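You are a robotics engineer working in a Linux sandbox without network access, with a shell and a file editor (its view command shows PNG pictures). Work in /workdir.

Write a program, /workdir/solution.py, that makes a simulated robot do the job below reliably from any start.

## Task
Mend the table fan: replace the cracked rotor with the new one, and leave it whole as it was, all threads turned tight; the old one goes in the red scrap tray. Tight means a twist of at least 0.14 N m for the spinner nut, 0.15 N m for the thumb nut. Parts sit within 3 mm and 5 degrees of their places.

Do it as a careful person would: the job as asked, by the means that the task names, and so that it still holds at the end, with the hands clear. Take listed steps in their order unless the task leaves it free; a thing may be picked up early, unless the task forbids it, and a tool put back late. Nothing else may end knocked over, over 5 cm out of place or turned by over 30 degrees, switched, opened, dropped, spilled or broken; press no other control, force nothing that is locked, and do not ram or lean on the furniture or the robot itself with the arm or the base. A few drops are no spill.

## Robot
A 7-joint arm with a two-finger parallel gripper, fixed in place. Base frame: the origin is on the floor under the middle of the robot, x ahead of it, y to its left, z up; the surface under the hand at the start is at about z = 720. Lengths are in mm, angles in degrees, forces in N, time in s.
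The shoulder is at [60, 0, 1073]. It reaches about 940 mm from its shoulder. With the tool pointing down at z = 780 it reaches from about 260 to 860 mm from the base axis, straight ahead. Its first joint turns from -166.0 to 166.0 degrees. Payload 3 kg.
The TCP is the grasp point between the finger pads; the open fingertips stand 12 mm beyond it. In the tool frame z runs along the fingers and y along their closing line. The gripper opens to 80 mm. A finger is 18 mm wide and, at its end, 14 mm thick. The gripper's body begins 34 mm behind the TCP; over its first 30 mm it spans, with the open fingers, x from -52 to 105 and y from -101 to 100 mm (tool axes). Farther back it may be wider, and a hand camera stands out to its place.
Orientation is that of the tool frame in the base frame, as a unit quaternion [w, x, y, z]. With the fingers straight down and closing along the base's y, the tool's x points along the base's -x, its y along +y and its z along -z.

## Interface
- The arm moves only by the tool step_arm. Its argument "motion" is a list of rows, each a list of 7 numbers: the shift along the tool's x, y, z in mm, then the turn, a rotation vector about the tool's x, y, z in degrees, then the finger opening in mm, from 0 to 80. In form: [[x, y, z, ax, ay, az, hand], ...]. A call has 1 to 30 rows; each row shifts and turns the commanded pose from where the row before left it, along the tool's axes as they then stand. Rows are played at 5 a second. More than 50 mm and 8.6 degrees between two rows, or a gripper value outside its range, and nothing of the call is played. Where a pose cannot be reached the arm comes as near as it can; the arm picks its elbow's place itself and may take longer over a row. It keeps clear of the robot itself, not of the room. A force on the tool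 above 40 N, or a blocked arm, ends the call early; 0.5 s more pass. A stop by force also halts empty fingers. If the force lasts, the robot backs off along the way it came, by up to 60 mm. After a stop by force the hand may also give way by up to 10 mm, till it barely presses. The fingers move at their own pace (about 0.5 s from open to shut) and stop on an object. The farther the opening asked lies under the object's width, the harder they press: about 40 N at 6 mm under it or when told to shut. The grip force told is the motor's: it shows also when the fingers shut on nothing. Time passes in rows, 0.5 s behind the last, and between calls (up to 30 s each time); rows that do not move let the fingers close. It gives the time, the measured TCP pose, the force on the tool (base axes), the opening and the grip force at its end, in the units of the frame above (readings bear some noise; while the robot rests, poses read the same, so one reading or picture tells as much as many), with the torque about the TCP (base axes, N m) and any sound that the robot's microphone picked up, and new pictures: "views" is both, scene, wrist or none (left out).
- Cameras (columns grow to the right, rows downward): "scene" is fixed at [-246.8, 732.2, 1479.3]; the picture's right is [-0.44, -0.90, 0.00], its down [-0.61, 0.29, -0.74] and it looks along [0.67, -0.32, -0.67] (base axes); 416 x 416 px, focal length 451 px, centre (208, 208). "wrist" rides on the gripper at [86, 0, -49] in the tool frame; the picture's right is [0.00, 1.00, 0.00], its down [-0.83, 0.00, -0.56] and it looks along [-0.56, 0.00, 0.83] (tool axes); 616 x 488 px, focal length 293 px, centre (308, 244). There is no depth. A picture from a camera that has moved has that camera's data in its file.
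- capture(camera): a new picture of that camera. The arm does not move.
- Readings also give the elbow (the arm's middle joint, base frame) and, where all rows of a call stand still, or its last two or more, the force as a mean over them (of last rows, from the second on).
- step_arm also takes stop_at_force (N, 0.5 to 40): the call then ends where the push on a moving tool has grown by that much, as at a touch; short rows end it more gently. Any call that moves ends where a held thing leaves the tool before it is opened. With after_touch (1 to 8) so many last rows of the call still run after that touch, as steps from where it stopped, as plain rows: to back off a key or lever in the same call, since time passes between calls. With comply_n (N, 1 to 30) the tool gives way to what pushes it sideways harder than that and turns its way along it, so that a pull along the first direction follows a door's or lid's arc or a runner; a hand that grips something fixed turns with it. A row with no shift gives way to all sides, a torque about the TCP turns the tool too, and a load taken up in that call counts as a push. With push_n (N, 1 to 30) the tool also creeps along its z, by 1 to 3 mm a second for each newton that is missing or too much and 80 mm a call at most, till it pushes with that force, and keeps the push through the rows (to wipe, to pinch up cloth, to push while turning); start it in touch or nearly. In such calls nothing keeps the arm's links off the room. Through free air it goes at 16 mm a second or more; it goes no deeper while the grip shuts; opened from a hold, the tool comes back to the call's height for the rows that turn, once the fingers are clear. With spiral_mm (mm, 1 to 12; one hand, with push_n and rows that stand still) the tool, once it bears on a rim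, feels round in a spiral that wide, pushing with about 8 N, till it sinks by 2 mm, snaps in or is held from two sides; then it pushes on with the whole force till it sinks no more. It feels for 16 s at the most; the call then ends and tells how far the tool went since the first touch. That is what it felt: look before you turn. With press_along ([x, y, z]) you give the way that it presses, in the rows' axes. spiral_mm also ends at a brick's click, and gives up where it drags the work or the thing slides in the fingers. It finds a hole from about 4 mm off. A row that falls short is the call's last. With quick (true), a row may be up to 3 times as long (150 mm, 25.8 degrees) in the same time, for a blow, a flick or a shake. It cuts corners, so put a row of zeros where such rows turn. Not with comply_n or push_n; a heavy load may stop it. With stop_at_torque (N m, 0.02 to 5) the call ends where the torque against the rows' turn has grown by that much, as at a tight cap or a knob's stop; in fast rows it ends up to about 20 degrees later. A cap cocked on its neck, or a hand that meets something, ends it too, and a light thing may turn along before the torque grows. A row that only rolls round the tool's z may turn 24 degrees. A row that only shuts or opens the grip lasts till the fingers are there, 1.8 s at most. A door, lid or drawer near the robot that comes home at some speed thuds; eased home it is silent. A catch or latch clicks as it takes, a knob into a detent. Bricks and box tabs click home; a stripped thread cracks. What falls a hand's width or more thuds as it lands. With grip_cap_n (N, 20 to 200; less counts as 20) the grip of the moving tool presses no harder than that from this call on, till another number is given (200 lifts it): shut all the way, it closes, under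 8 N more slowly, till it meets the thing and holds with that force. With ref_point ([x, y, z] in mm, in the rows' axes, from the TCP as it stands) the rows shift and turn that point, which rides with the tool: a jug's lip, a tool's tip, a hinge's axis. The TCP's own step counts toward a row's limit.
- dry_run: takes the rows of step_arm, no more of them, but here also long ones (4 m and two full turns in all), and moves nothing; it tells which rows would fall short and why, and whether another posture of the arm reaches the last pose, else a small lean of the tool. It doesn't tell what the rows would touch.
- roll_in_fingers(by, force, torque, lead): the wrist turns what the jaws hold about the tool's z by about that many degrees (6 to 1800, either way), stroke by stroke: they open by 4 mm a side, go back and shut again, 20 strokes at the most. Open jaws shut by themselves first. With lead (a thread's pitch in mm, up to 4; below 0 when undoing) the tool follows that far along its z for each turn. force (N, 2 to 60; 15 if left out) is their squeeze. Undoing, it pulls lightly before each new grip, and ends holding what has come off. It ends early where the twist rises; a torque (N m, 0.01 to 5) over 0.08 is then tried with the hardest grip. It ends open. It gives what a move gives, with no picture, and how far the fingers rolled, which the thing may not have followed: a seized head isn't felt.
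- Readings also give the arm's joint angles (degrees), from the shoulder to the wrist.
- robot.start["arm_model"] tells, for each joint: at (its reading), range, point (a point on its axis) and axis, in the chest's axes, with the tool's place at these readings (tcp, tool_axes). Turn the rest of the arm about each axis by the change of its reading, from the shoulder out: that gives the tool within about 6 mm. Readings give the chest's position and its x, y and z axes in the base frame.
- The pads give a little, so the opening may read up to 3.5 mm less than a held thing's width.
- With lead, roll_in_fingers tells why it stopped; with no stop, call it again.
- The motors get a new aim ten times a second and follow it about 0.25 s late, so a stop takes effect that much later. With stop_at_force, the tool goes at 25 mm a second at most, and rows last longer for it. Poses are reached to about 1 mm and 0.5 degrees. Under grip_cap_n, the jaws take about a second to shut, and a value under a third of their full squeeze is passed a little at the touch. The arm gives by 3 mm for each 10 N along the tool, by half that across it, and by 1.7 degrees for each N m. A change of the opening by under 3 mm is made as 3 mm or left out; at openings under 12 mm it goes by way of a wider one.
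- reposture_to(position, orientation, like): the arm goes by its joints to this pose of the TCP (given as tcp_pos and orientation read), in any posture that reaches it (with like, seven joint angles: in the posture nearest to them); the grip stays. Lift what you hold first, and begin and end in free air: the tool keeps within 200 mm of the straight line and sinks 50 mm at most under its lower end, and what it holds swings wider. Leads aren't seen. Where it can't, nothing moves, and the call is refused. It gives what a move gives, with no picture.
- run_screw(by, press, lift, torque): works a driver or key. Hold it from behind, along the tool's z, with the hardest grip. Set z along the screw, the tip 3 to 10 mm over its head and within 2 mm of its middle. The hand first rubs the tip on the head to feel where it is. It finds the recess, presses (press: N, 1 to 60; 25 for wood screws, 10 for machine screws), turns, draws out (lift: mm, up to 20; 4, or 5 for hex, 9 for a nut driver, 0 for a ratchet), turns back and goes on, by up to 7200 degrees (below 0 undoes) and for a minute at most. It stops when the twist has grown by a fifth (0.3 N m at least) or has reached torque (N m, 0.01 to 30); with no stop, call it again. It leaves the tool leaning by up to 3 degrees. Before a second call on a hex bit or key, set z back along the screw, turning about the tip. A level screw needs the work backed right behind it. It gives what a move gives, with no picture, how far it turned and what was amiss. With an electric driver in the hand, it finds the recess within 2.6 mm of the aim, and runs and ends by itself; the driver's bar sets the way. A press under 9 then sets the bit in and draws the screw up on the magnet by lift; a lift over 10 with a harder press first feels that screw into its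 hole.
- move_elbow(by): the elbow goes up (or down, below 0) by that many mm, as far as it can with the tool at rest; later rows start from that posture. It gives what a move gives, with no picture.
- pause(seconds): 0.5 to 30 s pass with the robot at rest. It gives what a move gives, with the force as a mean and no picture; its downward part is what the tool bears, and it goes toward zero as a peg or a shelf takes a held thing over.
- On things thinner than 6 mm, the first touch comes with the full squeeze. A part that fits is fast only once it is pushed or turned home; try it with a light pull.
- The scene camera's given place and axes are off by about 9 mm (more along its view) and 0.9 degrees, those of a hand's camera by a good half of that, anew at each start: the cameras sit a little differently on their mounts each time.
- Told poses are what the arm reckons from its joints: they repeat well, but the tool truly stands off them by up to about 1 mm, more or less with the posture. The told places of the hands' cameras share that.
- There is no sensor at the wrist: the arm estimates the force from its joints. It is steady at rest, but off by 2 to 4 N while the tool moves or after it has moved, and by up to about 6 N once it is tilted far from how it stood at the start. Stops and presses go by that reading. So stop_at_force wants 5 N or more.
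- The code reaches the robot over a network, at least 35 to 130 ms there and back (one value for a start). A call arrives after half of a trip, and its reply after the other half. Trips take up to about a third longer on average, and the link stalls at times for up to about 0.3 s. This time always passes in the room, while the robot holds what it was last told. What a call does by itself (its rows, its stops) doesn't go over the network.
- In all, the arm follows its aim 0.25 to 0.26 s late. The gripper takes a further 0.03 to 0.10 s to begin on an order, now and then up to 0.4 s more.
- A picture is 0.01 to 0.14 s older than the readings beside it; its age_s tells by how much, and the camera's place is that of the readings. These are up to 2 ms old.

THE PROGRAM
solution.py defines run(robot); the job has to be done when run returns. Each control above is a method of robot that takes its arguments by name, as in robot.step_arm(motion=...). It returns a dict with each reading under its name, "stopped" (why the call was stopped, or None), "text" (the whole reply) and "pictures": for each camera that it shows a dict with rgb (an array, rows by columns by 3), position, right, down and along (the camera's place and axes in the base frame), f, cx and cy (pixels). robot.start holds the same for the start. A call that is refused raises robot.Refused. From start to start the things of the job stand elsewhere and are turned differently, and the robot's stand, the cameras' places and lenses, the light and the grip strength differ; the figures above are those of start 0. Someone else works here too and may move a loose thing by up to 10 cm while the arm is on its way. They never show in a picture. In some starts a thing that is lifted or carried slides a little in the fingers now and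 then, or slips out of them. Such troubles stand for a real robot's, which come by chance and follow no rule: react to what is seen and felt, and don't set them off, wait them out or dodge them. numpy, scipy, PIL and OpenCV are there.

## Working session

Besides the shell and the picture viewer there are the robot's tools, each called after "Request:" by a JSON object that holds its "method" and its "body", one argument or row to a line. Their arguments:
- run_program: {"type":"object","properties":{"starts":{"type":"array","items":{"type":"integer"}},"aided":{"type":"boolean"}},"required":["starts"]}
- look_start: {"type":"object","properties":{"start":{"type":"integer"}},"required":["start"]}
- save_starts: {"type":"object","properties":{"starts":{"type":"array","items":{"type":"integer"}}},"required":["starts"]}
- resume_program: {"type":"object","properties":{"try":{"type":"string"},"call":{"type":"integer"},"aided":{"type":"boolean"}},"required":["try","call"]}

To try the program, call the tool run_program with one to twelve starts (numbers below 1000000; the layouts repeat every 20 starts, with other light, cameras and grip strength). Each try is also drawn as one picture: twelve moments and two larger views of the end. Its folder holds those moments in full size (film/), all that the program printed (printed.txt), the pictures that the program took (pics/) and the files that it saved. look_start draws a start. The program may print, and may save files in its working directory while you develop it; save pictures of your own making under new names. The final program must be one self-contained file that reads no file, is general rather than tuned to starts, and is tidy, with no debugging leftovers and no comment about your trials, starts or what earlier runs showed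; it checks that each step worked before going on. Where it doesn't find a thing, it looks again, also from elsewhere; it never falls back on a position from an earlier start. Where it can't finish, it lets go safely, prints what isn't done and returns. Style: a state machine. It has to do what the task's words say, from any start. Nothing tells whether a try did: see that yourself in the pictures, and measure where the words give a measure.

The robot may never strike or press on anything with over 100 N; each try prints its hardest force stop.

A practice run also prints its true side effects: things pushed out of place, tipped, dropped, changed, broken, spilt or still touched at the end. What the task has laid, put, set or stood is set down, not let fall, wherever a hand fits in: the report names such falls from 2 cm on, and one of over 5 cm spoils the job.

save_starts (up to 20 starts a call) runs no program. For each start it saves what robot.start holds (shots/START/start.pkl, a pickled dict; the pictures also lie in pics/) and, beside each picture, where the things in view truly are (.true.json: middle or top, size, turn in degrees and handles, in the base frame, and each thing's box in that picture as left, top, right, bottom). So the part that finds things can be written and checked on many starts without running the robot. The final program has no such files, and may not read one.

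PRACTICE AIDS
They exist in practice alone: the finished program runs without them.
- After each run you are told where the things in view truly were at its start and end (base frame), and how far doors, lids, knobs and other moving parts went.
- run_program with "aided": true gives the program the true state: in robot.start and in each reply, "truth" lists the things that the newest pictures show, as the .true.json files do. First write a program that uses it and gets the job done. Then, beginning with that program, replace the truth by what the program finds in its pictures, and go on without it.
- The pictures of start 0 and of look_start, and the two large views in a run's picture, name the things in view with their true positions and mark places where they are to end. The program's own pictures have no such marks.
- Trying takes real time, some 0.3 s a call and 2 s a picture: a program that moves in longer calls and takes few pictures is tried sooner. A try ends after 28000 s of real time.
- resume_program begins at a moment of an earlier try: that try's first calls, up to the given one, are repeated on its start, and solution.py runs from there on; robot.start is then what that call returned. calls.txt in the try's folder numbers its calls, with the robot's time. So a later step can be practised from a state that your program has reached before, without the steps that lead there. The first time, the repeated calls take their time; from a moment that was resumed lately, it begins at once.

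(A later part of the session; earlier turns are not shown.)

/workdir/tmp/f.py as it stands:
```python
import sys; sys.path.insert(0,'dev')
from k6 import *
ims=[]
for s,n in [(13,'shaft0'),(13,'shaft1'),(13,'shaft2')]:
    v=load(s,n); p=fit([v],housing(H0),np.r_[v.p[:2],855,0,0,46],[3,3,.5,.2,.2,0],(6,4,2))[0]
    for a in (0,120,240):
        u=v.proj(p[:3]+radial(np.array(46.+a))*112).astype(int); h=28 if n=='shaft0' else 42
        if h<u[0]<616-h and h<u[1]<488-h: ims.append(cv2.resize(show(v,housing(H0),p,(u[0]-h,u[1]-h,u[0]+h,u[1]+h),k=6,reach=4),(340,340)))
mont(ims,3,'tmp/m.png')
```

```bash
cd /workdir && cat src/b_arm.py src/c_table.py; cat dev/hook.py; cat dev/plan.py dev/maps.py
```

```text
# ----------------------------------------------------------------------- arm

def mid_roll(place):
    """The hand's yaw over a place when the wrist is in the middle of its travel."""
    return bearing(place) + 45.0


def leaning(pose):
    """The pose, leant back toward the robot where it is too far to be reached upright."""
    lean = np.degrees(max(0.0, apart(pose, SHOULDER) - EASY_REACH - 15) / WRIST)
    return pose + np.r_[0, 0, 0, lean * np.cross(radial(bearing(pose)), UP)[:2], 0]


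def still(opening):
    return [[0, 0, 0, 0, 0, 0, opening]]


def roll(angle, opening, sink=0.0, step=24.0):
    """Rows that roll the hand, clockwise from above for a positive angle."""
    count = int(np.ceil(abs(angle) / step))
    return [[0, 0, sink / count, 0, 0, angle / count, opening]] * count


class Arm:
    """The robot, moved by poses of its hand."""

    def __init__(self, robot):
        self.robot = robot
        self.mount = ORIGIN
        self.opening = 80.0
        self.carried_width = None
        self.read(robot.start)

    def read(self, reply):
        w, x, y, z = reply["orientation"]
        place = np.array(reply["tcp_pos"], float)
        axes = Rotation.from_quat([x, y, z, w]).as_matrix() @ FLIP
        self.pose = pose_of(place, axes, bearing(place) - reply["joint angles"][6])
        self.width, self.stopped = reply["gripper_width"], reply["stopped"]
        self.twist = reply["wrist_torque"][2]
        if self.carried_width and abs(self.width - self.carried_width) > 5:
            self.carried_width = None
            raise Slipped("the part has slipped out of the fingers")

    def play(self, rows, **options):
        """Play rows; tells whether all of them ran."""
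        rows = np.array(rows, float).tolist()
        self.opening = rows[-1][6]
        for first in range(0, len(rows), 30):
            self.reply = self.robot.step_arm(motion=rows[first:first + 30], **options)
            self.read(self.reply)
            if self.stopped:
                return False
        return True

    def look(self):
        self.play(still(self.opening), views="wrist")
        return View(self.reply["pictures"]["wrist"], self.pose, self.width, self.mount)

    def grip(self, opening):
        self.carried_width = None
        if not self.play(still(opening)):
            self.play(still(opening))

    def move(self, target, step, **options):
        way = target - self.pose
        count = int(np.ceil(max(np.linalg.norm(way[:3]) / step, np.linalg.norm(way[3:]) / 8, 1)))
        poses = np.linspace(self.pose, target, count + 1)
        rows = []
        for here, there in zip(poses, poses[1:]):
            tool = axes_of(here) @ FLIP
            swing = Rotation.from_matrix(tool.T @ axes_of(there) @ FLIP).as_rotvec(degrees=True)
            rows.append(np.r_[(there - here)[:3] @ tool, swing, self.opening])
        return self.play(rows, **options)

    def go(self, target, step=45.0):
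        """Move through free air."""
        if not self.move(target, step):
            self.play(still(self.opening))
            raise Trouble(f"the arm did not get there ({self.stopped})")

    def feel(self, target, step=2.0, force=6.0):
        """Move slowly, till a touch; tells whether the way was free."""
        return self.move(target, step, stop_at_force=force)

    def rise(self, z):
        if self.pose[2] < z - 3:
            self.go(raised(self.pose, z - self.pose[2]))

    def travel(self, target, z):
        """Up to the height z, across, and down to the target."""
        z = max(z, target[2])
        if apart(target, self.pose) > 15 or abs(target[5] - self.pose[5]) > 10:
            self.rise(z)
            self.go(raised(target, z - target[2]))
        if np.linalg.norm(target - self.pose) > 2:
            self.go(target)


# --------------------------------------------------------------------- table

CELL = 5.0
GRID = np.arange(-900.0, 901.0, CELL)
CELLS = np.dstack(np.meshgrid(GRID, GRID)) + SHOULDER
HAND_PRINT = np.array([[x, y, 0] for x in (-52, 0, 52) for y in (-101, -50, 0, 50, 101)]
                      + [[-105, y, 0] for y in (-50, 0, 50)], float)
FINGER_PRINT = np.array([[x, y, 0] for x in (-10, 10) for y in (-45, 45)], float)
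LEAN_PRINT = np.array([[x, y, 0] for x in range(-150, 301, 75) for y in (-100, 0, 100)], float)
FAN_SKIN = np.concatenate(      # the housing, the reach of its pivots, then the shaft, studs and lugs
    [(104 if z > -25 else 119) * radial(np.arange(72) * 5.0) + UP * z for z in range(0, -136, -15)]
    + [r * radial(np.arange(3) * 120.0) + UP * z for r, z in ((0, 2), (STUD_CIRCLE, 12), (126, 0))])


def distance_to(mask):
    return CELL * cv2.distanceTransform((~mask).astype(np.uint8), cv2.DIST_L2, 5)


def without_specks(mask, size):
    return cv2.morphologyEx(mask.astype(np.uint8), cv2.MORPH_OPEN, np.ones((size, size), np.uint8)) > 0


def to_tray(tray):
    inside = abs((CELLS - tray[:2]) @ turn(tray[5])[:2, :2])
    return np.linalg.norm(np.maximum(inside - TRAY_SIDE / 2, 0), axis=-1)


def bare_table(views, fan):
    """Cells that some view shows from above as smooth and coloured like the table round the fan."""
    z = fan[2] - RIM_HEIGHT
    shades, smooth = [], []
    for view in views:
        colours, seen = view.from_above(*(SHOULDER[:, None] + GRID), z)
        shades.append(colours @ np.array([[1, -1, 0], [0, 1, -1], [0.03, 0.04, 0.03]]).T)
        rough = cv2.morphologyEx(colours.mean(-1), cv2.MORPH_GRADIENT, np.ones((3, 3), np.uint8))
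        smooth.append(seen & (rough < 0.1) & (apart(CELLS, view.eye) < 1.4 * (view.eye[2] - z)))
    shades, smooth = np.array(shades), np.array(smooth)
    round_fan = abs(apart(CELLS, fan) - 165) < 25
    like = np.linalg.norm(shades - np.median(shades[smooth & round_fan], 0), axis=-1) < 0.12
    bare = np.any([without_specks(patch, 3) for patch in like & smooth], 0)
    _, labels = cv2.connectedComponents(without_specks(bare, 5).astype(np.uint8), connectivity=4)
    return (labels > 0) & (np.bincount(labels.ravel())[labels] > 400)


def under(distances, pose, points):
    cells = (points_of(pose, points)[:, :2] - CELLS[0, 0]) / CELL
    return map_coordinates(distances, cells.T[::-1], order=1, mode="nearest")


def least_under(distances, pose, points=(ORIGIN[:3],)):
    return under(distances, pose, points).min()


class Table:
    """A map of the table's top, as distances to its edge and to the things on it."""

    def __init__(self, views, fan, tray, rotor):
        bare = bare_table(views, fan)
        top = np.zeros(bare.shape, np.uint8)
        cv2.fillConvexPoly(top, cv2.convexHull(cv2.findNonZero(bare.astype(np.uint8))), 1)
        known = (apart(CELLS, fan) < FAN_RADIUS + 40) | (apart(CELLS, rotor) < 120) | (to_tray(tray) < 45)
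        self.to_edge = distance_to(top == 0)
        unknown = without_specks((self.to_edge > 20) & ~bare & ~known, 7)
        self.to_unknown = distance_to(unknown) - distance_to(~unknown)
        self.mark(fan, tray, [])

    def mark(self, fan, tray, discs):
        """Note where the known things stand now. What is unknown counts as tall."""
        self.fan = fan
        self.to_fan = apart(CELLS, fan) - FAN_RADIUS
        self.to_tall = np.minimum(self.to_unknown, self.to_fan)
        to_discs = [apart(CELLS, place) - radius for place, radius in discs]
        self.to_any = np.min([self.to_tall, to_tray(tray), *to_discs], 0)
        self.to_taken = np.min([self.to_edge - 5, self.to_unknown, self.to_fan + 20, *to_discs], 0)

    def vacant(self, place):
        """Whether a place is on the table or in the tray, and nothing else is known to be there."""
        return least_under(self.to_taken, place) > 0

    def spot(self, radius, seat, to_lean=False):
        """A place near the fan and the robot, with room for a part of this radius and the hand.

        The way there from the part's seat should cross the fan as little as it can.
        A hand that is to lean there needs more room for the arm, and reaches less far.
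        """
        arm_room, farthest = (300, EASY_REACH - 30) if to_lean else (150, EASY_REACH + 10)
        way, inward = unit(CELLS - seat[:2]), (self.fan - seat)[:2]
        over_fan = way @ inward + np.sqrt((way @ inward) ** 2 - inward @ inward + FAN_RADIUS ** 2)
        reach = apart(CELLS, SHOULDER)
        room = np.min([self.to_tall - 85, self.to_any - max(radius, 40), self.to_edge - 35 - radius / 5,
                       farthest - reach, reach - 320], 0)
        if room.max() < -10:
            raise Trouble("there is no room on the table")
        merit = (40 * np.minimum(room, 12) + 10 * np.minimum(room, 30) + 3 * np.minimum(self.to_tall, arm_room)
                 - self.to_fan - reach / 2 - 2 * over_fan)
        return CELLS[np.unravel_index(merit.argmax(), merit.shape)]

    def gap(self, place, yaw, low_print=FINGER_PRINT, tall_print=HAND_PRINT):
        """How far, at this pose of the hand, tall_print keeps off tall things and low_print off all."""
        hand = upright(place, 0, yaw)
        return min(least_under(self.to_tall, hand, tall_print), least_under(self.to_any, hand, low_print))

    def room_round(self, hand):
        """How far the hand's body, at any pose, keeps off the fan, the unknown, what lies low and the reach's end."""
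        body, skin = HAND_PRINT + 34 * UP, points_of(relative(hand, self.fan), FAN_SKIN)
        to_fan = np.c_[body.min(0) - skin, (skin - body.max(0))[:, :2]].max(1).min()
        heights = points_of(hand, body)[:, 2] - self.fan[2] + RIM_HEIGHT
        to_low = np.maximum(heights - LOW_THINGS, np.minimum(under(self.to_any, hand, body), heights + 10)).min()
        in_reach = EASY_REACH + 25 - apart(points_of(hand, WRIST * UP), SHOULDER)
        return min(to_fan, least_under(self.to_unknown, hand, body), to_low, in_reach)

    def open_at(self, hand, radius):
        """Whether the hand, with a part of this radius, may be low down at this pose."""
        return min(least_under(self.to_tall, hand, HAND_PRINT), least_under(self.to_tall, hand) - radius) > 12

    def hand_yaw(self, place, liked, low_print=FINGER_PRINT):
        """A yaw near the liked one at which the hand has room."""
        middle = mid_roll(place)
        return max([np.clip(liked, middle - 120, middle + 120), *(middle + np.arange(-120, 121, 10))],
                   key=lambda yaw: min(self.gap(place, yaw, low_print), 25) - abs(yaw - liked) / 20)

    def roomier_yaw(self, place, yaw, tall_print=HAND_PRINT):
        """This yaw or the opposite one, as far as the wrist can roll."""
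        middle = mid_roll(place)
        yaws = [each for each in nearest(yaw, middle, 180) + np.array([0, -180, 180]) if abs(each - middle) < 150]
        return max(yaws, key=lambda each: self.gap(place, each, tall_print=tall_print))

    def lookouts(self, place):
        """Places from which the whole table is seen, beginning with this one."""
        grid = ((self.to_edge > 30) & (apart(CELLS, SHOULDER) < EASY_REACH + 80))[::30, ::30]
        return [place[:2]] + sorted(CELLS[::30, ::30][grid], key=lambda cell: apart(cell, place))


# ---- dev hook
import pickle as _pk, time as _time, traceback as _tb
np.set_printoptions(suppress=True, precision=1, linewidth=250, floatmode='fixed')
_L = open('log.txt', 'w'); _T0 = _time.time(); _J = [None]; _N = [0]; _PIC = [0]
def _log(*a): print(*a, file=_L, flush=True)
_NAMES = {'grille': 'front grille'}
def _truth(reply, name, near):
    T = [t for t in reply.get('truth') or [] if t['name'] == _NAMES.get(name, name)]
    if not T: return ''
    t = min(T, key=lambda t: apart(t['centre'], near)); c = t.get('handles', [t['centre']])[0]
    return f"T({c[0]:.0f} {c[1]:.0f} b{t['foot_top_z'][0]:.0f} y{t['yaw']:.0f} t{t['tilt']})"
_play = Arm.play
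def _hplay(self, rows, **kw):
    try: return _play(self, rows, **kw)
    finally:
        r = getattr(self, 'reply', None); J = _J[0]; _N[0] += (len(rows) + 29) // 30
        if r is not None:
            tr = _truth(r, J.part.name, self.pose) if J.errands else ''
            snd = [l for l in r['text'].split('\n') if 'sound' in l or 'heard' in l]
            if 'views' in kw:
                _PIC[0] += 1
                _pk.dump(dict(pic={k: v for k, v in r['pictures']['wrist'].items() if k != 'rgb'}, hand=self.pose, width=self.width, mount=self.mount, truth=r.get('truth'), fan=J.fan, held=J.held if self.carried_width else None), open(f'v{_PIC[0]:03d}.pkl', 'wb'))
            _log(f"  #{_N[0]} {r['time_s']:.0f}s", f"LOOK{_PIC[0]}" if 'views' in kw else f"{len(rows)}r{'/'.join(k.split('_')[-1][0] for k in kw)}", self.pose, 'F', np.array(r['wrist_force']), f"Tz{self.twist} w{self.width} ff{r['finger_force']}", tr, ('STOP ' + self.stopped[:75]) if self.stopped else '', *snd)
Arm.play = _hplay
_fit = fit
def fit(view, outline, guess, spread, frame=ORIGIN, reaches=(8, 4, 2)):
    import sys
    p, q = _fit(view, outline, guess, spread, frame, reaches); f = sys._getframe(1)
    while f.f_code.co_name.startswith('<') or f.f_code.co_name == 'best': f = f.f_back
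    if f.f_code.co_name not in ('refine', 'calibrate_on', 'attitude'): _log(f"      fit {f.f_code.co_name} {getattr(outline, '__name__', '')[:-8]}", p, f"{q:.2f}")
    return p, q
_find = find
def find(view, look, *a, **k):
    r = _find(view, look, *a, **k); _log('      find', look.cue, [(p, round(float(support(view, look.outline, p)), 2)) for p in r[:3]]); return r
_att = attitude
def attitude(view, look, place):
    r = _att(view, look, place); _log('      attitude', r[0], f'{r[1]:.2f}', r[2]); return r
def _wrap(name):
    f = getattr(Job, name)
    def g(self, *a, **k):
        _J[0] = self
        if name.upper() in State.__members__: _log(f"{name.upper()} #{_N[0]} rt{_time.time() - _T0:.0f}", *((self.part.name, self.part.place.name, '>', self.errands[0][1].name) if self.errands else ()))
        try: r = f(self, *a, **k)
        except Trouble as e:
            if name.upper() in State.__members__: _log(f"!! {name}: {type(e).__name__} {e}")
            raise
        except Exception: _log('!! ' + _tb.format_exc()); raise
        if name in ('wrench', 'rise_on_thread'): _log(f"    = {name} {r:.2f}")
        if name == 'calibrate_on': _log('    = mount', self.arm.mount, self.fan)
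        return r
    setattr(Job, name, g)
for _n in [s.name.lower() for s in State if s is not State.DONE] + ['wrench', 'rise_on_thread', 'calibrate_on']: _wrap(_n)
MOST_SETBACKS = 4
"""Spots that the planner picks on the saved maps."""
import sys, pickle, glob; sys.path.insert(0,'/workdir/tmp')
from lib import *
from PIL import Image
class R:
    start=dict(orientation=[0,0,1,0],tcp_pos=[359,325,1059],gripper_width=80,stopped=None,wrist_torque=[0,0,0]); start['joint angles']=[0]*7
def job(f):
    m=pickle.load(open(f,'rb')); J=Job(R()); T=Table.__new__(Table); T.to_edge,T.to_unknown=m['to_edge'],m['to_unknown']
    J.table,J.fan,J.tray,J.rim_z=T,m['fan'],m['tray'],m['fan'][2]; J.new_rotor.pose=m['rotor']; T.mark(J.fan,J.tray,[]); return J
def px(p): return tuple(int(x) for x in ((p[0]+200)/3,(1050-p[1])/3))
def base(J):
    T=J.table; X,Y=np.meshgrid(np.arange(400)*3-200,1050-np.arange(400)*3); c=[(Y-CELLS[0,0,1])/CELL,(X-CELLS[0,0,0])/CELL]
    g=lambda a: map_coordinates(a,c,order=1,mode='constant')
    im=np.zeros((400,400,3),np.uint8); im[g(T.to_edge)>0]=(200,170,130); im[(g(T.to_unknown)<=0)&(g(T.to_edge)>0)]=(110,110,110); im[g(to_tray(J.tray)+1e-3)<0.5]=(200,50,50); im[g(T.to_edge)<=0]=0
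    cv2.circle(im,px(J.fan),104//3,(0,150,150),-1); cv2.circle(im,px(J.new_rotor.pose),88//3,(255,255,255),-1); cv2.circle(im,px(SHOULDER),780//3,(90,90,255),1)
    return im
def lay_out(J):
    for part in (*J.nuts,J.grille,J.spinner):
        J.held=np.array([0,0,-part.grip,0,0,-60.]); J.arm.pose=upright(J.seat(part),930,J.yaw_on_fan(part))
        spot,yaw=J.spot_on_table(part); part.pose,part.place,part.hand_yaw=spot,Place.TABLE,yaw
if __name__=='__main__':
    ims=[]
    for f in sorted(glob.glob('/workdir/tmp/map_*.pkl')):
        J=job(f); im=base(J); lay_out(J); out=[]
        for part in (*J.nuts,J.grille,J.spinner):
            cv2.line(im,px(J.seat(part)),px(part.pose),(0,0,160),1); cv2.circle(im,px(part.pose),int(part.radius/3),(0,0,0),-1 if part.thread else 1)
            out.append(f"{least_under(J.table.to_edge,part.pose,[ORIGIN[:3]]):4.0f}/{apart(part.pose,J.seat(part)):3.0f}/{apart(part.pose,SHOULDER):3.0f}")
        print(f[-7:-4],*out); cv2.putText(im,f[-7:-4],(5,390),0,0.6,(255,255,0)); ims.append(im)
    Image.fromarray(np.vstack([np.hstack(ims[i:i+4]) for i in range(0,12,4)])).save('/workdir/tmp/m.png')
"""Rebuild the survey of clean-build runs and pickle (mount, fan, tray, rotor, table)."""
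import sys, pickle; sys.path.insert(0,'/workdir/dev')
from f import *
def survey(run):
    mount,fan,err=calib(run); views=[]; wide=[]
    for n in numbers(run)[2:16]:
        v=view(run,n,80,mount)
        if v.hand[2]>1100: wide.append(v)
        elif wide: break
        else: views.append(v)
    z=fan[2]-RIM_HEIGHT
    def clearest(look):
        found=[(v,p) for v in wide for p in find(v,look,fan,z,480,0.7)]
        return max(found,key=lambda f:evidence(f[0],look.outline,f[1]))[1]
    tray,rotor=clearest(TRAY_LOOK),clearest(NEW_ROTOR_LOOK)
    T=Table(views+wide,fan,tray,rotor)
    pickle.dump(dict(mount=mount,fan=fan,tray=tray,rotor=rotor,to_edge=T.to_edge,to_unknown=T.to_unknown),open(f'/workdir/tmp/map_{run}.pkl','wb'))
    print(run,err.round(2),fan,tray[:2],rotor[:2],flush=True)
for r in sys.argv[1:]: survey(r)
```

```bash
cd /workdir && cat src/a_base.py
```

```text
"""Mend the table fan: swap its cracked rotor for the new one and close it up tight.

All parts are found with the wrist camera, by fitting their known outlines to the
edges in a picture. A pose is (x, y, z, tilt about x, tilt about y, yaw) in mm and
degrees. A part's origin is the middle of its underside; the fan's is the middle of
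its housing's rim, with x toward a stud; the hand's is the TCP, with z up along the
fingers and x the way the camera looks.
"""
from contextlib import suppress
from dataclasses import dataclass, field
from enum import Enum, auto
from typing import Callable, Optional

import cv2
import numpy as np
from scipy.ndimage import map_coordinates
from scipy.optimize import least_squares
from scipy.spatial.transform import Rotation

# The robot.
SHOULDER = np.array([60.0, 0.0])
TABLE_Z = 720.0         # as told; measured when the camera is calibrated
EASY_REACH = 770.0      # from the shoulder's axis, with the fingers upright at the table
WRIST = 206.0           # behind the TCP
FINGER_TIP = 9.9        # where the pads are seen to end beyond the TCP

# The fan.
RIM_HEIGHT = 135.0      # housing's rim over the table
FAN_RADIUS = 130.0      # over its lugs and pivots
FAN_TOP = 40.0          # grille's knob over the rim
STUD_CIRCLE = 114.0
NUT_SEAT = 4.5          # over the rim
TRAY_FLOOR = 4.0
TRAY_SIDE = 222.0
LOW_THINGS = 42.0       # over the table: the tray, and any part that lies there

UP = np.array([0.0, 0.0, 1.0])
ORIGIN = np.zeros(6)
FLIP = np.diag([-1.0, 1.0, -1.0])   # between the hand's axes and the tool's


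class Trouble(Exception):
    """A step cannot be finished."""


class Slipped(Trouble):
    """The part has left the fingers."""


# --------------------------------------------------------------------- poses

def unit(v):
    return v / np.maximum(np.linalg.norm(v, axis=-1, keepdims=True), 1e-9)


def radial(degrees):
    a = np.radians(degrees)
    return np.stack([np.cos(a), np.sin(a), np.zeros_like(a)], -1)


def wrap(angle, period=360.0):
    return (angle + period / 2) % period - period / 2


def nearest(angle, to, period):
    return to + wrap(angle - to, period)


def heading(v):
    return np.degrees(np.arctan2(v[1], v[0]))


def bearing(place):
    return heading(place[:2] - SHOULDER)


def apart(a, b):
    return np.linalg.norm(np.asarray(a)[..., :2] - np.asarray(b)[..., :2], axis=-1)


def upright(place, z, yaw=0.0):
    return np.array([place[0], place[1], z, 0.0, 0.0, yaw])


def raised(pose, dz):
    return pose + [0, 0, dz, 0, 0, 0]


def tilt_of(pose):
    return np.hypot(pose[3], pose[4])


def turn(yaw):
    c, s = np.cos(np.radians(yaw)), np.sin(np.radians(yaw))
    return np.array([[c, -s, 0], [s, c, 0], [0, 0, 1]])


def axes_of(pose):
    return cv2.Rodrigues(np.radians([pose[3], pose[4], 0.0]))[0] @ turn(pose[5])


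def pose_of(origin, axes, near_yaw):
    yaw = heading([axes[0, 0] + axes[1, 1], axes[1, 0] - axes[0, 1]])
    tilt = Rotation.from_matrix(axes @ turn(-yaw)).as_rotvec(degrees=True)
    return np.r_[origin, tilt[:2], nearest(yaw, near_yaw, 360)]


def points_of(pose, points):
    return pose[:3] + np.asarray(points) @ axes_of(pose).T


def compose(a, b):
    return pose_of(points_of(a, b[:3]), axes_of(a) @ axes_of(b), a[5] + b[5])


def invert(pose):
    back = axes_of(pose).T
    return pose_of(-back @ pose[:3], back, -pose[5])


def relative(frame, pose):
    return compose(invert(frame), pose)


# ------------------------------------------------------------------ outlines
# An outline is a function of the eye's place in the part's axes. It gives a list
# of (points, tangents, cue): the cue falls from the left of a tangent to its right.

CUES = {
    "white": (0.0, 0.3, 0.7),
    "light": (0.33, 0.34, 0.33),
    "dark": (-0.33, -0.34, -0.33),
    "black": (-1.2, -0.5, 0.0),
    "teal": (-1.0, 0.5, 0.5),
    "red": (0.7, -0.7, 0.0),
    "yellow": (0.1, 0.9, -0.8),
}


def arc(radius, z, angles, cue, centre=(0, 0, 0), way=1):
    out = radial(angles)
    points = centre + out * np.reshape(radius, (-1, 1)) + UP * np.reshape(z, (-1, 1))
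    return points, way * np.cross(UP, out), cue


def line(a, b, count, cue, way=1):
    a, b = np.asarray(a, float), np.asarray(b, float)
    return np.linspace(a, b, count), np.tile(way * unit(b - a), (count, 1)), cue


def rod(eye, points, tangents, radius, cue):
    side = radius * unit(np.cross(tangents, eye - points))
    return np.r_[points + side, points - side], np.r_[tangents, -tangents], cue


def near_side(eye, radius):
    """Middle and half width, in degrees, of the side of an upright cylinder that the eye sees."""
    return heading(eye), np.degrees(np.arccos(min(1.0, radius / np.hypot(*eye[:2]))))


def flanks(eye, radius, low, high, cue):
    middle, half = near_side(eye, radius)
    feet = [(way, radius * radial(middle + way * half)) for way in (1, -1)]
    return [line(foot + UP * low, foot + UP * high, 6, cue, way) for way, foot in feet]


def rim_angles(eye):
    """Angles round the rim between the studs, and where its outer wall faces the eye."""
    angles = np.arange(0.0, 360.0, 3.0)
    angles = angles[abs(wrap(angles, 120)) > 9]
    return angles, radial(angles) @ eye > 101


def grille_rim(eye):
    angles, wall = rim_angles(eye)
    return [arc(np.where(wall, 101.4, 101.8), np.where(wall, -0.7, 5.65), angles, "white")]


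def grille_outline(eye):
    spokes = np.arange(24) * 15.0
    out = radial(spokes)
    steep = out[apart(out * 85, eye) < 1.1 * eye[2]]
    edges = grille_rim(eye) + [rod(eye, *arc(59.8, 19.55, spokes + 7.5, "")[:2], 1.24, "white")]
    for wires, radii, z70, slope in ((steep, (89, 85, 81), 21.95, -0.641),
                                     (out, (70, 66, 54, 48), 19.05, -0.055)):
        points = np.concatenate([wires * r + UP * (z70 + slope * (r - 70)) for r in radii])
        edges.append(rod(eye, points, np.tile(unit(wires + UP * slope), (len(radii), 1)), 1.28, "white"))
    return edges


def eyelet_outline(eye):
    edges = []
    for angle in (0.0, 120.0, 240.0):
        centre = STUD_CIRCLE * radial(angle)
        round_it = angle + np.linspace(-110, 110, 15)
        wall = radial(round_it) @ (eye - centre) > 11
        edges.append(arc(11.0, np.where(wall, 0.0, 4.0), round_it, "white", centre))
    return edges


def housing_outline(eye):
    angles, wall = rim_angles(eye)
    edges = [arc(100.3, 0, angles[~wall], "teal"), arc(100.3, 0, angles[wall], "light"),
             arc(95.3, 0, np.arange(0.0, 360.0, 3.0), "light", way=-1)]
    return edges + lug_outline(eye)


def lug_outline(eye):
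    edges = []
    for out in radial(np.array([0.0, 120.0, 240.0])):
        for way in (1, -1):
            side = way * np.cross(UP, out)
            inner, z = (109, -7.5) if eye @ side > 9 else (104, -2.0)
            ends = [out * r + side * 9.15 + UP * z for r in (inner, 115)]
            points, tangents, cue = line(*ends, 12, "teal", -way)
            edges.append((points + 1.4 * unit(np.cross(tangents, eye - points)), tangents, cue))
    return edges


def nut_outline(eye):
    middle, half = near_side(eye, 11.0)
    shoulders = np.r_[np.linspace(45, half, 4), np.linspace(-half, -45, 4)]
    return flanks(eye, 11.0, 5, 14, "dark") + [
        arc(11.0, 15.0, middle + np.linspace(half, 360 - half, 25), "dark"),
        arc(11.0, 4.3, middle + shoulders, "dark"),
        arc(8.5, 0.0, middle + np.linspace(-35, 35, 9), "dark"),
        arc(3.05, 14.45, np.arange(0.0, 360.0, 20.0), "dark")]


def seated_nuts_outline(eye):
    seats = STUD_CIRCLE * radial(np.array([0.0, 120.0, 240.0])) + UP * NUT_SEAT
    return [(points + seat, tangents, cue) for seat in seats
            for points, tangents, cue in nut_outline(eye - seat)]


def stud_outline(eye):
    """The end of a stud, from its nut's seat."""
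    middle, half = near_side(eye, 3.0)
    return flanks(eye, 3.0, 3.5, 6.0, "dark") + [arc(3.0, 6.5, middle + np.linspace(half, 360 - half, 15), "dark")]


def spinner_outline(eye):
    middle, half = near_side(eye, 15.4)
    return flanks(eye, 15.4, 1, 11, "black") + [
        arc(15.4, 0.25, middle + np.linspace(-half, half, 31), "black"),
        arc(15.1, 15.6, middle + np.linspace(135, 225, 15), "dark")]


def lying_outline(profile, bores, tilt):
    """Silhouette and bore of a turned part that rests with its top tipped toward -x.

    profile and bores are lists of (radius, height over the part's middle).
    """
    axes = axes_of([0, 0, 0, 0, -tilt, 0])
    angles = np.arange(0.0, 360.0, 15.0)
    radii = np.repeat(profile, len(angles), 0)[:, 0]
    skin = np.concatenate([arc(radius, z, angles, "")[0] for radius, z in profile]) @ axes.T
    middle = -UP * skin[:, 2].min()

    def outline(eye):
        sights = skin + middle - eye
        hull = cv2.convexHull(np.float32(sights[:, :2] / sights[:, 2:]), returnPoints=False).ravel()
        edges = []
        for a, b in zip(hull, np.roll(hull, -1)):
            step = skin[b] - skin[a]
            count = int(np.linalg.norm(step) / 2.5) + 1
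            if not 1 < abs(radii[a] - radii[b]) < 5:        # the hull bridges a shoulder
                edges += [(skin[a] + step * (k + 0.5) / count, unit(step)) for k in range(count)]
        for radius, z in bores:
            if np.sign(z) * unit(eye) @ axes[:, 2] > 0.35:
                points, tangents, _ = arc(radius, z, angles[::2], "", way=np.sign(z))
                edges += zip(points @ axes.T, tangents @ axes.T)
        points, tangents = np.transpose(edges, (1, 0, 2))
        return [(points + middle, tangents, "dark")]
    return outline


BLADE = np.array([[36.3, -22.6, 4.1], [59.2, -30.2, 4.0], [69.8, -27.3, 5.4],
                  [84.1, -10.8, 10.0], [87.2, 2.5, 13.2], [83.2, 16.0, 16.9],
                  [69.7, 27.5, 21.5], [62.2, 26.9, 22.9], [40.5, 13.5, 23.0]])

ROTOR_HULLS = [np.r_[BLADE * [1.05, 1.1, 1], [[12, -16, 2], [12, 16, 24]]] @ turn(72 * k).T for k in range(5)]
ROTOR_HULLS.append(np.concatenate([23 * radial(np.arange(12) * 30.0) + UP * z for z in (0, 38)]))


def rotor_outline(cue):
    steps = np.diff(BLADE, axis=0)
    points = np.concatenate([BLADE[:-1] + share * steps for share in (0.25, 0.5, 0.75)])
    tangents = np.tile(unit(steps), (3, 1))
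    points, tangents = (np.concatenate([v @ turn(72 * k).T for k in range(5)]) for v in (points, tangents))

    def outline(eye):
        at_hub_top = points + (eye - points) * ((34 - points[:, 2]) / (eye[2] - points[:, 2]))[:, None]
        seen = apart(at_hub_top, ORIGIN) > 24
        return [(points[seen], tangents[seen], cue), arc(4.25, 37.3, np.arange(0.0, 360.0, 15.0), "dark")]
    return outline


def tray_outline(eye):
    edges = []
    for out in radial(np.arange(4) * 90.0):
        wall = eye @ out > 108 + 0.07 * eye[2]
        middle = out * 108 + UP * 1.7 if wall else out * 110.5 + UP * 33.5
        side = 90 * np.cross(UP, out)
        edges.append(line(middle - side, middle + side, 20, "red"))
    return edges


def pad_outline(opening):
    def outline(_eye):
        edges = []
        for way in (1, -1):
            y = way * (opening / 2 + np.array([2.5, 7.5, 9.35]))
            edges.append(line((-9, y[0], -FINGER_TIP), (-9, y[1], -FINGER_TIP), 8, "dark", -way))
            edges.append(line((-9, y[2], -7), (-9, y[2], 4), 8, "dark", -way))
        return edges
    return outline


# A blot is a rough top view for the first search: 1 where the cue is high, -1 where it is low.

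def band(r, low, high):
    return ((r >= low) & (r < high)).astype(float)


def disc_blot(radius):
    return lambda r, _a: band(r, 0, radius) - band(r, radius + 8, radius + 14)


def grille_blot(r, _a):
    return band(r, 94, 102) - band(r, 84, 91) - band(r, 105, 111)


def housing_blot(r, _a):
    return band(r, 88, 99) - band(r, 102, 112)


def rotor_blot(r, a):
    off = abs(wrap(a, 72))
    return (band(r, 0, 20) + band(r, 40, 80) * (band(off, 0, 16) - band(off, 29, 37))
            - band(r, 93, 101) / 2)


def tray_blot(r, a):
    depth = r * np.cos(np.radians(wrap(a, 90)))
    return band(depth, 90, 108) - band(depth, 115, 133)


@dataclass(frozen=True)
class Look:
    """What a thing looks like."""
    outline: Callable
    blot: Callable
    cue: str
    level: float        # height of the blot over the thing's origin
    size: float         # half width of the blot
    period: float = 0   # the turn that repeats the blot; 0 for a round one
    lying: Optional[dict] = None    # a small part's outline for each tilt at which it can come to rest


NUT_SHAPE = [(8.5, -7.5), (11.0, -3.2), (11.0, 7.5)], [(3.05, 7.2), (3.05, -7.2)]
SPINNER_SHAPE = [(15.7, -9.4), (15.1, 5.8), (8.0, 9.4)], [(4.3, -9.4)]
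NUT_LOOK = Look(nut_outline, disc_blot(10), "dark", 8, 26,
                lying={tilt: lying_outline(*NUT_SHAPE, tilt) for tilt in (0, 60, 90, 180)})
SPINNER_LOOK = Look(spinner_outline, disc_blot(15), "dark", 9, 30,
                    lying={tilt: lying_outline(*SPINNER_SHAPE, tilt) for tilt in (0, 88, 180)})
GRILLE_LOOK = Look(grille_outline, grille_blot, "white", 4, 112)
HOUSING_LOOK = Look(housing_outline, housing_blot, "teal", 0, 112)
NEW_ROTOR_LOOK = Look(rotor_outline("white"), rotor_blot, "white", 14, 102, 72)
OLD_ROTOR_LOOK = Look(rotor_outline("yellow"), rotor_blot, "yellow", 14, 102, 72)
TRAY_LOOK = Look(tray_outline, tray_blot, "red", 28, 170, 90)


# -------------------------------------------------------------------- vision

FAN_HULL = np.concatenate([102 * radial(np.arange(24) * 15.0) + UP * z for z in (5, -RIM_HEIGHT)])
FINGER_HULL = np.array([[-10, -1, -11], [-10, 16, -11], [10, -1, -11], [10, -1, 9],
                        [-10, -1, 9], [10, 24, 34], [-11, 44, 34], [-11, 18, 8]], float)
PALM_HULL = np.array([[x, y, 34] for x in (-22, 52) for y in (-100, 100)], float)
SLANTS = [15 * ring * radial(angle)[:2] for ring in range(5) for angle in np.linspace(0, 360, 6 * ring or 1, False)]


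class View:
    """A wrist picture, with the hand's pose and the camera's corrected place."""

    def __init__(self, picture, hand, opening, mount):
        self.hand, self.opening = hand, opening
        self.image = cv2.GaussianBlur(picture["rgb"].astype(np.float32), (0, 0), 0.7)
        self.focal = picture["f"]
        self.centre = np.array([picture["cx"], picture["cy"]]) - 0.5
        self.told_eye = np.array(picture["position"], float)
        self.told_axes = np.array([picture["right"], picture["down"], picture["along"]], float).T
        self.cues = {}
        self.remount(mount)
        self.mask_fingers()

    def remount(self, mount):
        self.eye = self.told_eye + self.told_axes @ mount[:3]
        self.axes = self.told_axes @ cv2.Rodrigues(np.radians(mount[3:]))[0]

    def mask_fingers(self):
        self.clear = np.zeros(self.image.shape[:2], np.uint8)
        self.clear[3:-3, 3:-3] = 1
        self.mask(self.hand, PALM_HULL)
        for way in (1, -1):
            self.mask(self.hand, (FINGER_HULL + [0, self.opening / 2, 0]) * [1, way, 1])

    def mask(self, pose, hull):
        """Leave out what lies behind a convex body."""
        corners = np.round(self.project(points_of(pose, hull))).astype(np.int32)
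        cv2.fillConvexPoly(self.clear, cv2.convexHull(corners), 0)

    def project(self, points):
        p = (points - self.eye) @ self.axes
        return p[..., :2] / np.maximum(p[..., 2:], 1e-3) * self.focal + self.centre

    def shows(self, pixels):
        index = np.clip(np.round(pixels), 0, np.array(self.clear.shape[::-1]) - 1).astype(int)
        return self.clear[index[..., 1], index[..., 0]] > 0

    def cue(self, name):
        if name not in self.cues:
            self.cues[name] = self.image @ np.array(CUES[name], np.float32)
        return self.cues[name]

    def from_above(self, xs, ys, z, frame=ORIGIN):
        """Log colours on a grid that is level in the frame (rows along y), and where they are seen."""
        x, y = np.meshgrid(xs, ys)
        grid = points_of(frame, np.dstack([x, y, np.full_like(x, z)]))
        pixels = np.clip(self.project(grid), -9, 9999).astype(np.float32)
        colours = cv2.remap(self.image, pixels[..., 0], pixels[..., 1], cv2.INTER_LINEAR)
        return np.log(colours + 8), self.shows(pixels)


class Edges:
    """The picture's edges next to an outline, sought up to reach pixels to each side."""

    def __init__(self, view, outline, pose, reach, behind_fingers=False):
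        self.view, self.scale = view, max(reach / 4, 0.5)
        axes = axes_of(pose)
        steps = np.arange(-reach - 1, reach + 1.01, 0.5)
        found = []
        for points, tangents, cue in outline((view.eye - pose[:3]) @ axes):
            world = pose[:3] + points @ axes.T
            at = view.project(world)
            along = unit(view.project(world + 0.1 * tangents @ axes.T) - at)
            seen = view.shows(at) | behind_fingers
            at, across = at[seen], np.c_[-along[:, 1], along[:, 0]][seen]
            probes = at[:, None] + across[:, None] * steps[:, None]
            values = map_coordinates(view.cue(cue), [probes[..., 1], probes[..., 0]], order=1, mode="nearest")
            fall = values[:, :-2] - values[:, 2:]
            before, here, after = fall[:, :-2], fall[:, 1:-1], fall[:, 2:]
            peak = (here >= before) & (here > after) & (view.shows(probes[:, 2:-2]) | behind_fingers)
            merit = peak * np.sqrt(np.maximum(here, 0)) * (1 - 0.4 * (steps[2:-2] / reach) ** 2)
            best = np.arange(len(at)), merit.argmax(1)
            bend = np.minimum(before[best] - 2 * here[best] + after[best], -1e-6)
            shift = steps[2:-2][best[1]] + np.clip(0.25 * (before[best] - after[best]) / bend, -0.5, 0.5)
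            weight = (merit[best] > 0) * np.clip((here[best] - 2) / 8, 0, 1)
            found.append((points[seen], at + across * shift[:, None], across, weight))
        self.points, self.pixels, self.across, self.weight = (np.concatenate(c) for c in zip(*found))

    def misses(self, pose):
        return ((self.view.project(points_of(pose, self.points)) - self.pixels) * self.across).sum(1)

    def costs(self, pose):
        """Robust residuals. Neighbouring points err alike, so all count as a dozen."""
        miss = self.misses(pose) / self.scale
        return np.sign(miss) * np.sqrt(self.weight * np.log1p(miss ** 2) * 12 / max(len(miss), 12))

    def support(self, pose):
        """The share of the outline in view that lies on an edge."""
        return np.sum((self.weight > 0.3) & (abs(self.misses(pose)) < 1.5)) / max(len(self.weight), 20)


def support(view, outline, pose):
    return Edges(view, outline, pose, 2).support(pose)


def evidence(view, outline, pose):
    """Grows with how much of an outline is in view, and more with how well that lies on edges."""
    edges = Edges(view, outline, pose, 2)
    return edges.support(pose) ** 3 * len(edges.weight)


def fit(view, outline, guess, spread, frame=ORIGIN, reaches=(8, 4, 2)):
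    """Pose (in frame) that lays the outline on the picture's edges, and its support.

    spread tells how far each number may be off the guess; 0 holds it. For a
    thing that stood still, view may be a list of views.
    """
    views, spread = view if isinstance(view, list) else [view], np.array(spread, float)
    free = spread > 0
    pose = guess.copy()

    def costs(values):
        pose[free] = values
        placed = compose(frame, pose)
        return np.concatenate([edges.costs(placed) for edges in sights] + [(values - guess[free]) / spread[free]])

    for reach in reaches:
        sights = [Edges(each, outline, compose(frame, pose), reach) for each in views]
        pose[free] = least_squares(costs, pose[free], max_nfev=12).x
    return pose, np.mean([edges.support(compose(frame, pose)) for edges in sights])


def best(fits):
    return max(fits, key=lambda pose_and_support: pose_and_support[1])


def attitude(views, look, place):
    """How a small part lies at a place: its pose, the support, and its tilt."""
    fits = [(*fit(views, outline, upright(place, place[2], yaw), (4, 4, 0.4, 0, 0, 30 if tilt % 180 else 0)), tilt)
            for tilt, outline in look.lying.items() for yaw in range(0, 360, 45 if tilt % 180 else 360)]
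    return max(fits, key=lambda f: sum(evidence(view, look.lying[f[2]], f[0]) for view in views))


def blot_cue(colours, name):
    red, green, blue = np.moveaxis(colours, -1, 0)
    return {"white": lambda: colours.min(-1), "dark": lambda: -colours.max(-1),
            "teal": lambda: green - red, "red": lambda: red - green,
            "yellow": lambda: 2 * green - red / 2 - blue}[name]()


def peaks(view, look, frame, span, coarse=1):
    """Rough poses and their scores, best first, for a thing level in a frame within span of its origin."""
    step = coarse * (2.0 if look.size < 150 else 4.0)
    inner, outer = int(look.size / step), int((span + look.size) / step)
    offsets = np.arange(-outer, outer + 1) * step
    colours, seen = view.from_above(offsets, offsets, look.level, frame)
    if not seen.any():
        return []
    values, seen = (blot_cue(colours, look.cue) * seen).astype(np.float32), seen.astype(np.float32)
    x, y = np.meshgrid(*[np.arange(-inner, inner + 1) * step] * 2)
    yaws = np.arange(0.0, look.period or 1, coarse * 6.0)
    scores = []
    for yaw in yaws:
        blot = look.blot(np.hypot(x, y), heading([x, y]) - yaw)
        means, cover = [], 1.0
        for side in (np.maximum(blot, 0), np.maximum(-blot, 0)):
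            side = (side / side.sum()).astype(np.float32)
            share = cv2.matchTemplate(seen, side, cv2.TM_CCORR)
            means.append(cv2.matchTemplate(values, side, cv2.TM_CCORR) / np.maximum(share, 1e-3))
            cover = np.minimum(cover, share)
        scores.append((means[0] - means[1]) * np.clip(2.5 * cover - 0.5, 0, 1))
    score, best_yaw = np.max(scores, 0), yaws[np.argmax(scores, 0)]
    found = []
    for _ in range(8 if look.lying else 4):
        row, col = np.unravel_index(score.argmax(), score.shape)
        if score[row, col] < 0.08:
            break
        pose = upright(offsets[[col + inner, row + inner]], 0, best_yaw[row, col])
        found.append((compose(frame, pose), score[row, col]))
        cv2.circle(score, (int(col), int(row)), 8, 0, -1)
    return found


def scan(view, look, near, z, span):
    """Rough poses, best first, for a thing standing at height z within span of a place."""
    return [pose for pose, _ in peaks(view, look, upright(near, z), span)]


def scan_askew(view, look, near, z, span):
    """The same for a wide part that may lie at a slant and on other things, the fan included."""
    found = [(pose, score) for rise in range(-45, 200, 15) for slant in SLANTS
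             for pose, score in peaks(view, look, np.r_[near[:2], z + rise, slant, 0], span, coarse=2)[:2]
             if 0.7 * look.size * np.sin(np.radians(tilt_of(pose))) - 13 < pose[2] - z < RIM_HEIGHT + 30]
    return [pose for pose, _ in sorted(found, key=lambda f: -f[1])[:12]]


def right_colour(view, look, pose):
    """Tells a black nut from the red tray's shaded corners, and the yellow rotor from the white one."""
    offsets = np.linspace(-look.size, look.size, 50)
    colours, seen = view.from_above(offsets, offsets, look.level, pose)
    x, y = np.meshgrid(offsets, offsets)
    colours = colours[seen & (look.blot(np.hypot(x, y), heading([x, y])) > 0)]
    if not len(colours):
        return False
    redness, yellowness = np.median(-np.diff(colours), 0)
    return redness < 0.55 if look.lying else (yellowness > 0.32) == (look.cue == "yellow")


def best_turn(view, outline, pose, turns):
    poses = [pose + [0, 0, 0, 0, 0, angle] for angle in turns]
    return max(poses, key=lambda p: support(view, outline, p))


def refine(view, look, rough, loose=1.0, studs=eyelet_outline):
    """Exact pose from a rough one. loose widens the play in height and tilt."""
    if look.lying:
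        return attitude([view], look, rough)[:2]
    spread = (10, 10, 0.7 * loose, 0.25 * loose, 0.25 * loose, 4 if look.period else 0)
    if look is GRILLE_LOOK:
        rough, _ = fit(view, grille_rim, rough, spread, reaches=(14, 8, 4))
        rough = best_turn(view, grille_outline, rough, np.arange(0, 15, 1.0))
        pose, share = fit(view, grille_outline, rough, spread[:5] + (2,), reaches=(4, 3, 2))
        return best_turn(view, studs, pose, np.arange(0, 120, 15)), share
    if look is HOUSING_LOOK:
        rough, _ = fit(view, housing_outline, rough, spread, reaches=(12, 6))
        rough = best_turn(view, lug_outline, rough, np.arange(0, 120, 1.0))
        spread = spread[:5] + (2,)
    return fit(view, look.outline, rough, spread, reaches=(12, 6, 3, 2))


def find(view, look, near, z, span, least=0.6, **options):
    """Poses of the things of this look that rest at height z, best first."""
    fits = [refine(view, look, rough, **options) for rough in scan(view, look, near, z, span)]
    return [pose for pose, share in sorted(fits, key=lambda f: -f[1]) if share > least]


def calibrate(views, grilles):
    """The camera's offset on its mount and the fan's pose, from the grille's fitted poses."""
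    marks = 100 * radial(np.arange(4) * 90.0)
    sights = [(points_of(pose, marks) - view.eye) @ view.axes for view, pose in zip(views, grilles)]
    pads = []

    def costs(values):
        mount, fan = values[:6], values[6:]
        parts = [mount / [5, 5, 5, 1, 1, 1], fan[3:5] / 0.15, [(fan[2] - TABLE_Z - RIM_HEIGHT) / 2]]
        for view, sight in zip(views, sights):
            view.remount(mount)
            parts.append((view.eye + sight @ view.axes.T - points_of(fan, marks)).ravel() / 0.35)
        return np.concatenate(parts + [0.6 * edges.costs(edges.view.hand) for edges in pads])

    values = least_squares(costs, np.r_[ORIGIN, grilles[0]]).x
    for reach in (8, 3) if len(views) > 2 else ():
        costs(values)
        pads = [Edges(view, pad_outline(view.opening), view.hand, reach, True) for view in views]
        values = least_squares(costs, values).x
    error = 0.35 * np.std(costs(values)[9:9 + marks.size * len(views)])
    for view in views:
        view.mask_fingers()
    return values[:6], values[6:], error
```

```bash
cd /workdir && cat dev/f.py dev/sheet.py dev/drop3.py dev/drop3n.py dev/drop3s.py dev/drop4.py; ls tmp/map_*; nproc; free -g
```

```text
"""Views from a clean-build run (pictures + json only)."""
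import sys, glob, json, os
sys.path.insert(0, '/workdir/tmp')
from lib import *
from PIL import Image
np.set_printoptions(suppress=True, precision=2, linewidth=200)
def pic(run, n):
    d = f'/workdir/runs/{run}/pics/{n:03d}_wrist'
    j = json.load(open(d + '.json')); j['rgb'] = np.array(Image.open(d + '.png').convert('RGB')); return j
def numbers(run):
    return sorted(int(os.path.basename(f).split('_')[0]) for f in glob.glob(f'/workdir/runs/{run}/pics/*_wrist.png'))
def cam(j): return np.array(j['position']), np.array([j['right'], j['down'], j['along']]).T
def hand_of(run, j):
    C = np.array([[0, 1, 0], [-0.83, 0, -0.56], [-0.56, 0, 0.83]]).T; C /= np.linalg.norm(C, axis=0)
    p, A = cam(j); T = A @ C.T
    u, _, v = np.linalg.svd(T); T = u @ v
    tcp = p - T @ [86, 0, -49]
    return pose_of(tcp, T @ FLIP, bearing(tcp) + 45)
def view(run, n, opening, mount=ORIGIN):
    j = pic(run, n); return View(j, hand_of(run, j), opening, mount)
def calib(run):
    ns = numbers(run); views = []; grilles = []; mount = ORIGIN; fan = None
    for n in ns[1:9]:
        v = view(run, n, 80, mount)
        if v.hand[2] > 1100 and fan is not None: break
        near = fan if fan is not None else SHOULDER + 580 * radial(bearing(v.hand))[:2]
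        seen = None
        for off in (0, 7, -7, 14, -14):
            f = find(v, GRILLE_LOOK, near, 855 + off, 280 if fan is None else 40, loose=8, studs=seated_nuts_outline)
            if f: seen = f[0]; break
        if seen is None: continue
        if v.hand[2] > 1100: fan = seen; continue
        seen[5] = nearest(seen[5], fan[5] if views else bearing(fan), 15 if len(views) > 1 else 120)
        views.append(v); mount, fan, err = calibrate(views, grilles + [seen])
        grilles = [fit(w, grille_outline, fan, (10, 10, 6, 2, 2, 2), reaches=(4, 2))[0] for w in views]
    return mount, fan, err
def overlay(v, outline, pose, scale=1.5):
    e = Edges(v, outline, pose, 2); im = cv2.resize(v.image.clip(0, 255).astype(np.uint8), None, fx=scale, fy=scale)
    ok = (e.weight > 0.3) & (abs(e.misses(pose)) < 1.5)
    for p, o, w in zip(v.project(points_of(pose, e.points)), ok, e.weight):
        cv2.circle(im, tuple(int(x) for x in (p + 0.5) * scale), 3, (0, 255, 0) if o else (255, 0, 0) if w <= 0.3 else (255, 255, 0), -1)
    return im
import sys; sys.path.insert(0,'/workdir/dev')
from f import *
def times(run): return {int(l.split()[0]):float(l.split()[1]) for l in open(f'/workdir/runs/{run}/calls.txt')}
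def sheet(run, ns, cols=5, scale=0.5):
    T=times(run); ims=[]
    for n in ns:
        j=pic(run,n); h=hand_of(run,j); im=cv2.resize(j['rgb'],None,fx=scale,fy=scale,interpolation=cv2.INTER_AREA)
        cv2.rectangle(im,(0,0),(im.shape[1],14),(0,0,0),-1)
        cv2.putText(im,f"#{n} {T.get(n,0):.0f}s {h[0]:.0f} {h[1]:.0f} {h[2]:.0f} y{h[5]:.0f}",(2,11),0,0.42,(255,255,0),1); ims.append(im)
    while len(ims)%cols: ims.append(ims[0]*0)
    Image.fromarray(np.vstack([np.hstack(ims[i:i+cols]) for i in range(0,len(ims),cols)])).save('/workdir/tmp/m.png')
def listing(run,a=0,b=9999):
    T=times(run)
    for n in numbers(run):
        if a<=n<=b: h=hand_of(run,pic(run,n)); print(f"#{n} {T.get(n,0):.0f}s ({h[0]:.0f} {h[1]:.0f} {h[2]:.0f} t{tilt_of(h):.0f} y{h[5]:.0f})",end='; ')
    print()
if __name__=='__main__':
    if sys.argv[2]=='l': listing(sys.argv[1],*map(int,sys.argv[3:]))
    else: sheet(sys.argv[1],list(map(int,sys.argv[2:])))

# ---- fault injection (practice only): strand parts and let SEARCH / RESCUE recover
_rng = np.random.default_rng()
_put_on = Job.put_on
_MODES = {}
def _true(self, part):
    T = [t for t in self.arm.reply.get('truth') or [] if t['name'] == part.name and t['centre'][2] < 780]
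    return [(np.round(t['centre']).tolist(), t['tilt'], round(apart(t['centre'], self.fan))) for t in T]
def _inject(self):
    part, arm = self.part, self.arm
    if not _MODES.get(part):
        print('RECOVERED', part.name, f"{arm.reply['time_s']:.0f}s"); return _put_on(self)
    mode = _MODES[part].pop(0); self.setbacks = part.rescues = 0
    print('INJECT', mode, part.name, f"#{_N[0]} {arm.reply['time_s']:.0f}s")
    self.mark_table(part)
    if mode == 'near':
        for _ in range(100):
            p = self.fan[:3] + _rng.uniform(128, 170) * radial(bearing(self.fan) + 180 + _rng.uniform(-100, 100))
            if least_under(self.table.to_edge, upright(p, 0), [ORIGIN[:3]]) > 70 and least_under(to_tray(self.tray), upright(p, 0), [ORIGIN[:3]]) > 25: break
        arm.travel(upright(p, self.cruise_z, mid_roll(p)), self.cruise_z)
        arm.grip(part.width + 6)
    else:
        spot = upright(self.table.spot(95, self.fan, True), self.table_z)
        self.stoop(self.stooped(spot, self.table.roomier_yaw(spot, bearing(spot) + 90, LEAN_PRINT), 0))
        arm.grip(part.width + 12)
        for _ in range(mode): self.tip_up(part, LEANS[::-1] if _rng.random() < 0.5 and mode == 1 else LEANS)
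        self.straighten()
        arm.look(); print('   lies', _true(self, part))
    raise Slipped('injected')
Job.put_on = _inject
_rescue = Job.rescue
def _prescue(self):
    n = _N[0]
    s = _rescue(self)
    print(f'   rescue #{n} ->', s.name, self.part.place.name); return s
Job.rescue = _prescue
_examine = Job.examine
def _pexamine(self, part):
    t = _examine(self, part); print('   examine', t, part.pose, _true(self, part)); return t
Job.examine = _pexamine
_search = Job.search
def _psearch(self):
    n, t = _N[0], self.arm.reply['time_s']
    s = _search(self); print(f"   search #{n} {self.arm.reply['time_s'] - t:.0f}s", self.part.place.name, self.part.pose[:2], _true(self, self.part)); return s
Job.search = _psearch
_init = Job.__init__
def _tinit(self, robot):
    _init(self, robot); _setup(self); self.errands_left = len(self.errands)
Job.__init__ = _tinit
Job.screw_on = lambda self: State.DONE
def _setup(self):
    nut = self.nuts[0]
    self.errands = [(nut, Place.TABLE), (nut, Place.FAN)]
    _MODES[nut] = [[1, 2, 'near'], [2, 'near', 1], ['near', 1, 2]][_rng.integers(3)]
def _setup(self):
    self.errands = self.errands[:5] + [(self.spinner, Place.FAN)]
    _MODES[self.spinner] = [[1, 2, 'near'], [2, 1, 'near']][_rng.integers(2)]

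# ---- fault injection (practice only): let go of wide parts somewhere on their way
import os as _os, re as _re
_S = int((_re.findall(r'start(\d+)', _os.getcwd()) or [np.random.default_rng().integers(999)])[-1])
_rng = np.random.default_rng(_S)
_TODO = [('grille', 'TABLE'), ('cracked rotor', 'TRAY'), ('new rotor', 'FAN'), ('grille', 'FAN')][(0, 0, 1, 1, 2)[_S % 5]:]
_LEFT = [None]
_play2 = Arm.play
def _where(J):
    T = [t for t in J.arm.reply.get('truth') or [] if t['name'] == _NAMES.get(J.part.name, J.part.name)]
    return [(np.round(t['centre']).tolist(), 'tilt', t['tilt'], 'fan', round(apart(t['centre'], J.fan)), 'tray', round(apart(t['centre'], J.tray))) for t in T]
def _dplay(self, rows, **kw):
    J = _J[0]
    if not (self.carried_width and _TODO and J.errands and (J.part.name, J.errands[0][1].name) == _TODO[0]):
        return _play2(self, rows, **kw)
    if _LEFT[0] is None: _LEFT[0] = _rng.uniform(30, 520)
    rows = np.array(rows, float); way = np.cumsum(np.linalg.norm(rows[:, :3], axis=1))
    if way[-1] < _LEFT[0]:
        _LEFT[0] -= way[-1]; return _play2(self, rows, **kw)
    k = int(np.argmax(way >= _LEFT[0]))
    _play2(self, rows[:k + 1], **kw)
    _TODO.pop(0); _LEFT[0] = None
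    self.grip(J.part.width + 8); self.grip(J.part.width + 8); self.grip(0); self.look()
    print('INJECT', J.part.name, J.errands[0][1].name, f"#{_N[0]} z{self.pose[2]:.0f} off fan {apart(self.pose, J.fan):.0f}", _where(J))
    J.setbacks = 0
    raise Slipped('injected')
Arm.play = _dplay
_search = Job.search
def _psearch(self):
    s = _search(self); print("   found", self.part.place.name, self.part.pose); return s
Job.search = _psearch
_choose = Job.choose
def _pchoose(self):
    s = _choose(self)
    return State.DONE if self.errands and self.part in self.nuts and self.errands[0][1] is Place.FAN else s
Job.choose = _pchoose
MOST_SETBACKS = 3
_give_up = Job.give_up
def _quiet(self):
    import io, contextlib
    with contextlib.redirect_stdout(io.StringIO()): s = _give_up(self)
    print('GAVE UP'); return s
Job.give_up = _quiet
_look_outs = Table.lookouts
Table.lookouts = lambda self, place: _look_outs(self, place)[:7]
tmp/map_021_start400.pkl
tmp/map_021_start401.pkl
tmp/map_021_start402.pkl
tmp/map_021_start403.pkl
tmp/map_021_start404.pkl
tmp/map_021_start405.pkl
tmp/map_021_start406.pkl
tmp/map_021_start407.pkl
tmp/map_021_start408.pkl
tmp/map_021_start409.pkl
tmp/map_021_start410.pkl
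tmp/map_021_start411.pkl
2
               total        used        free      shared  buff/cache   available
Mem:               3           0           3           0           0           3
Swap:              0           0           0
```

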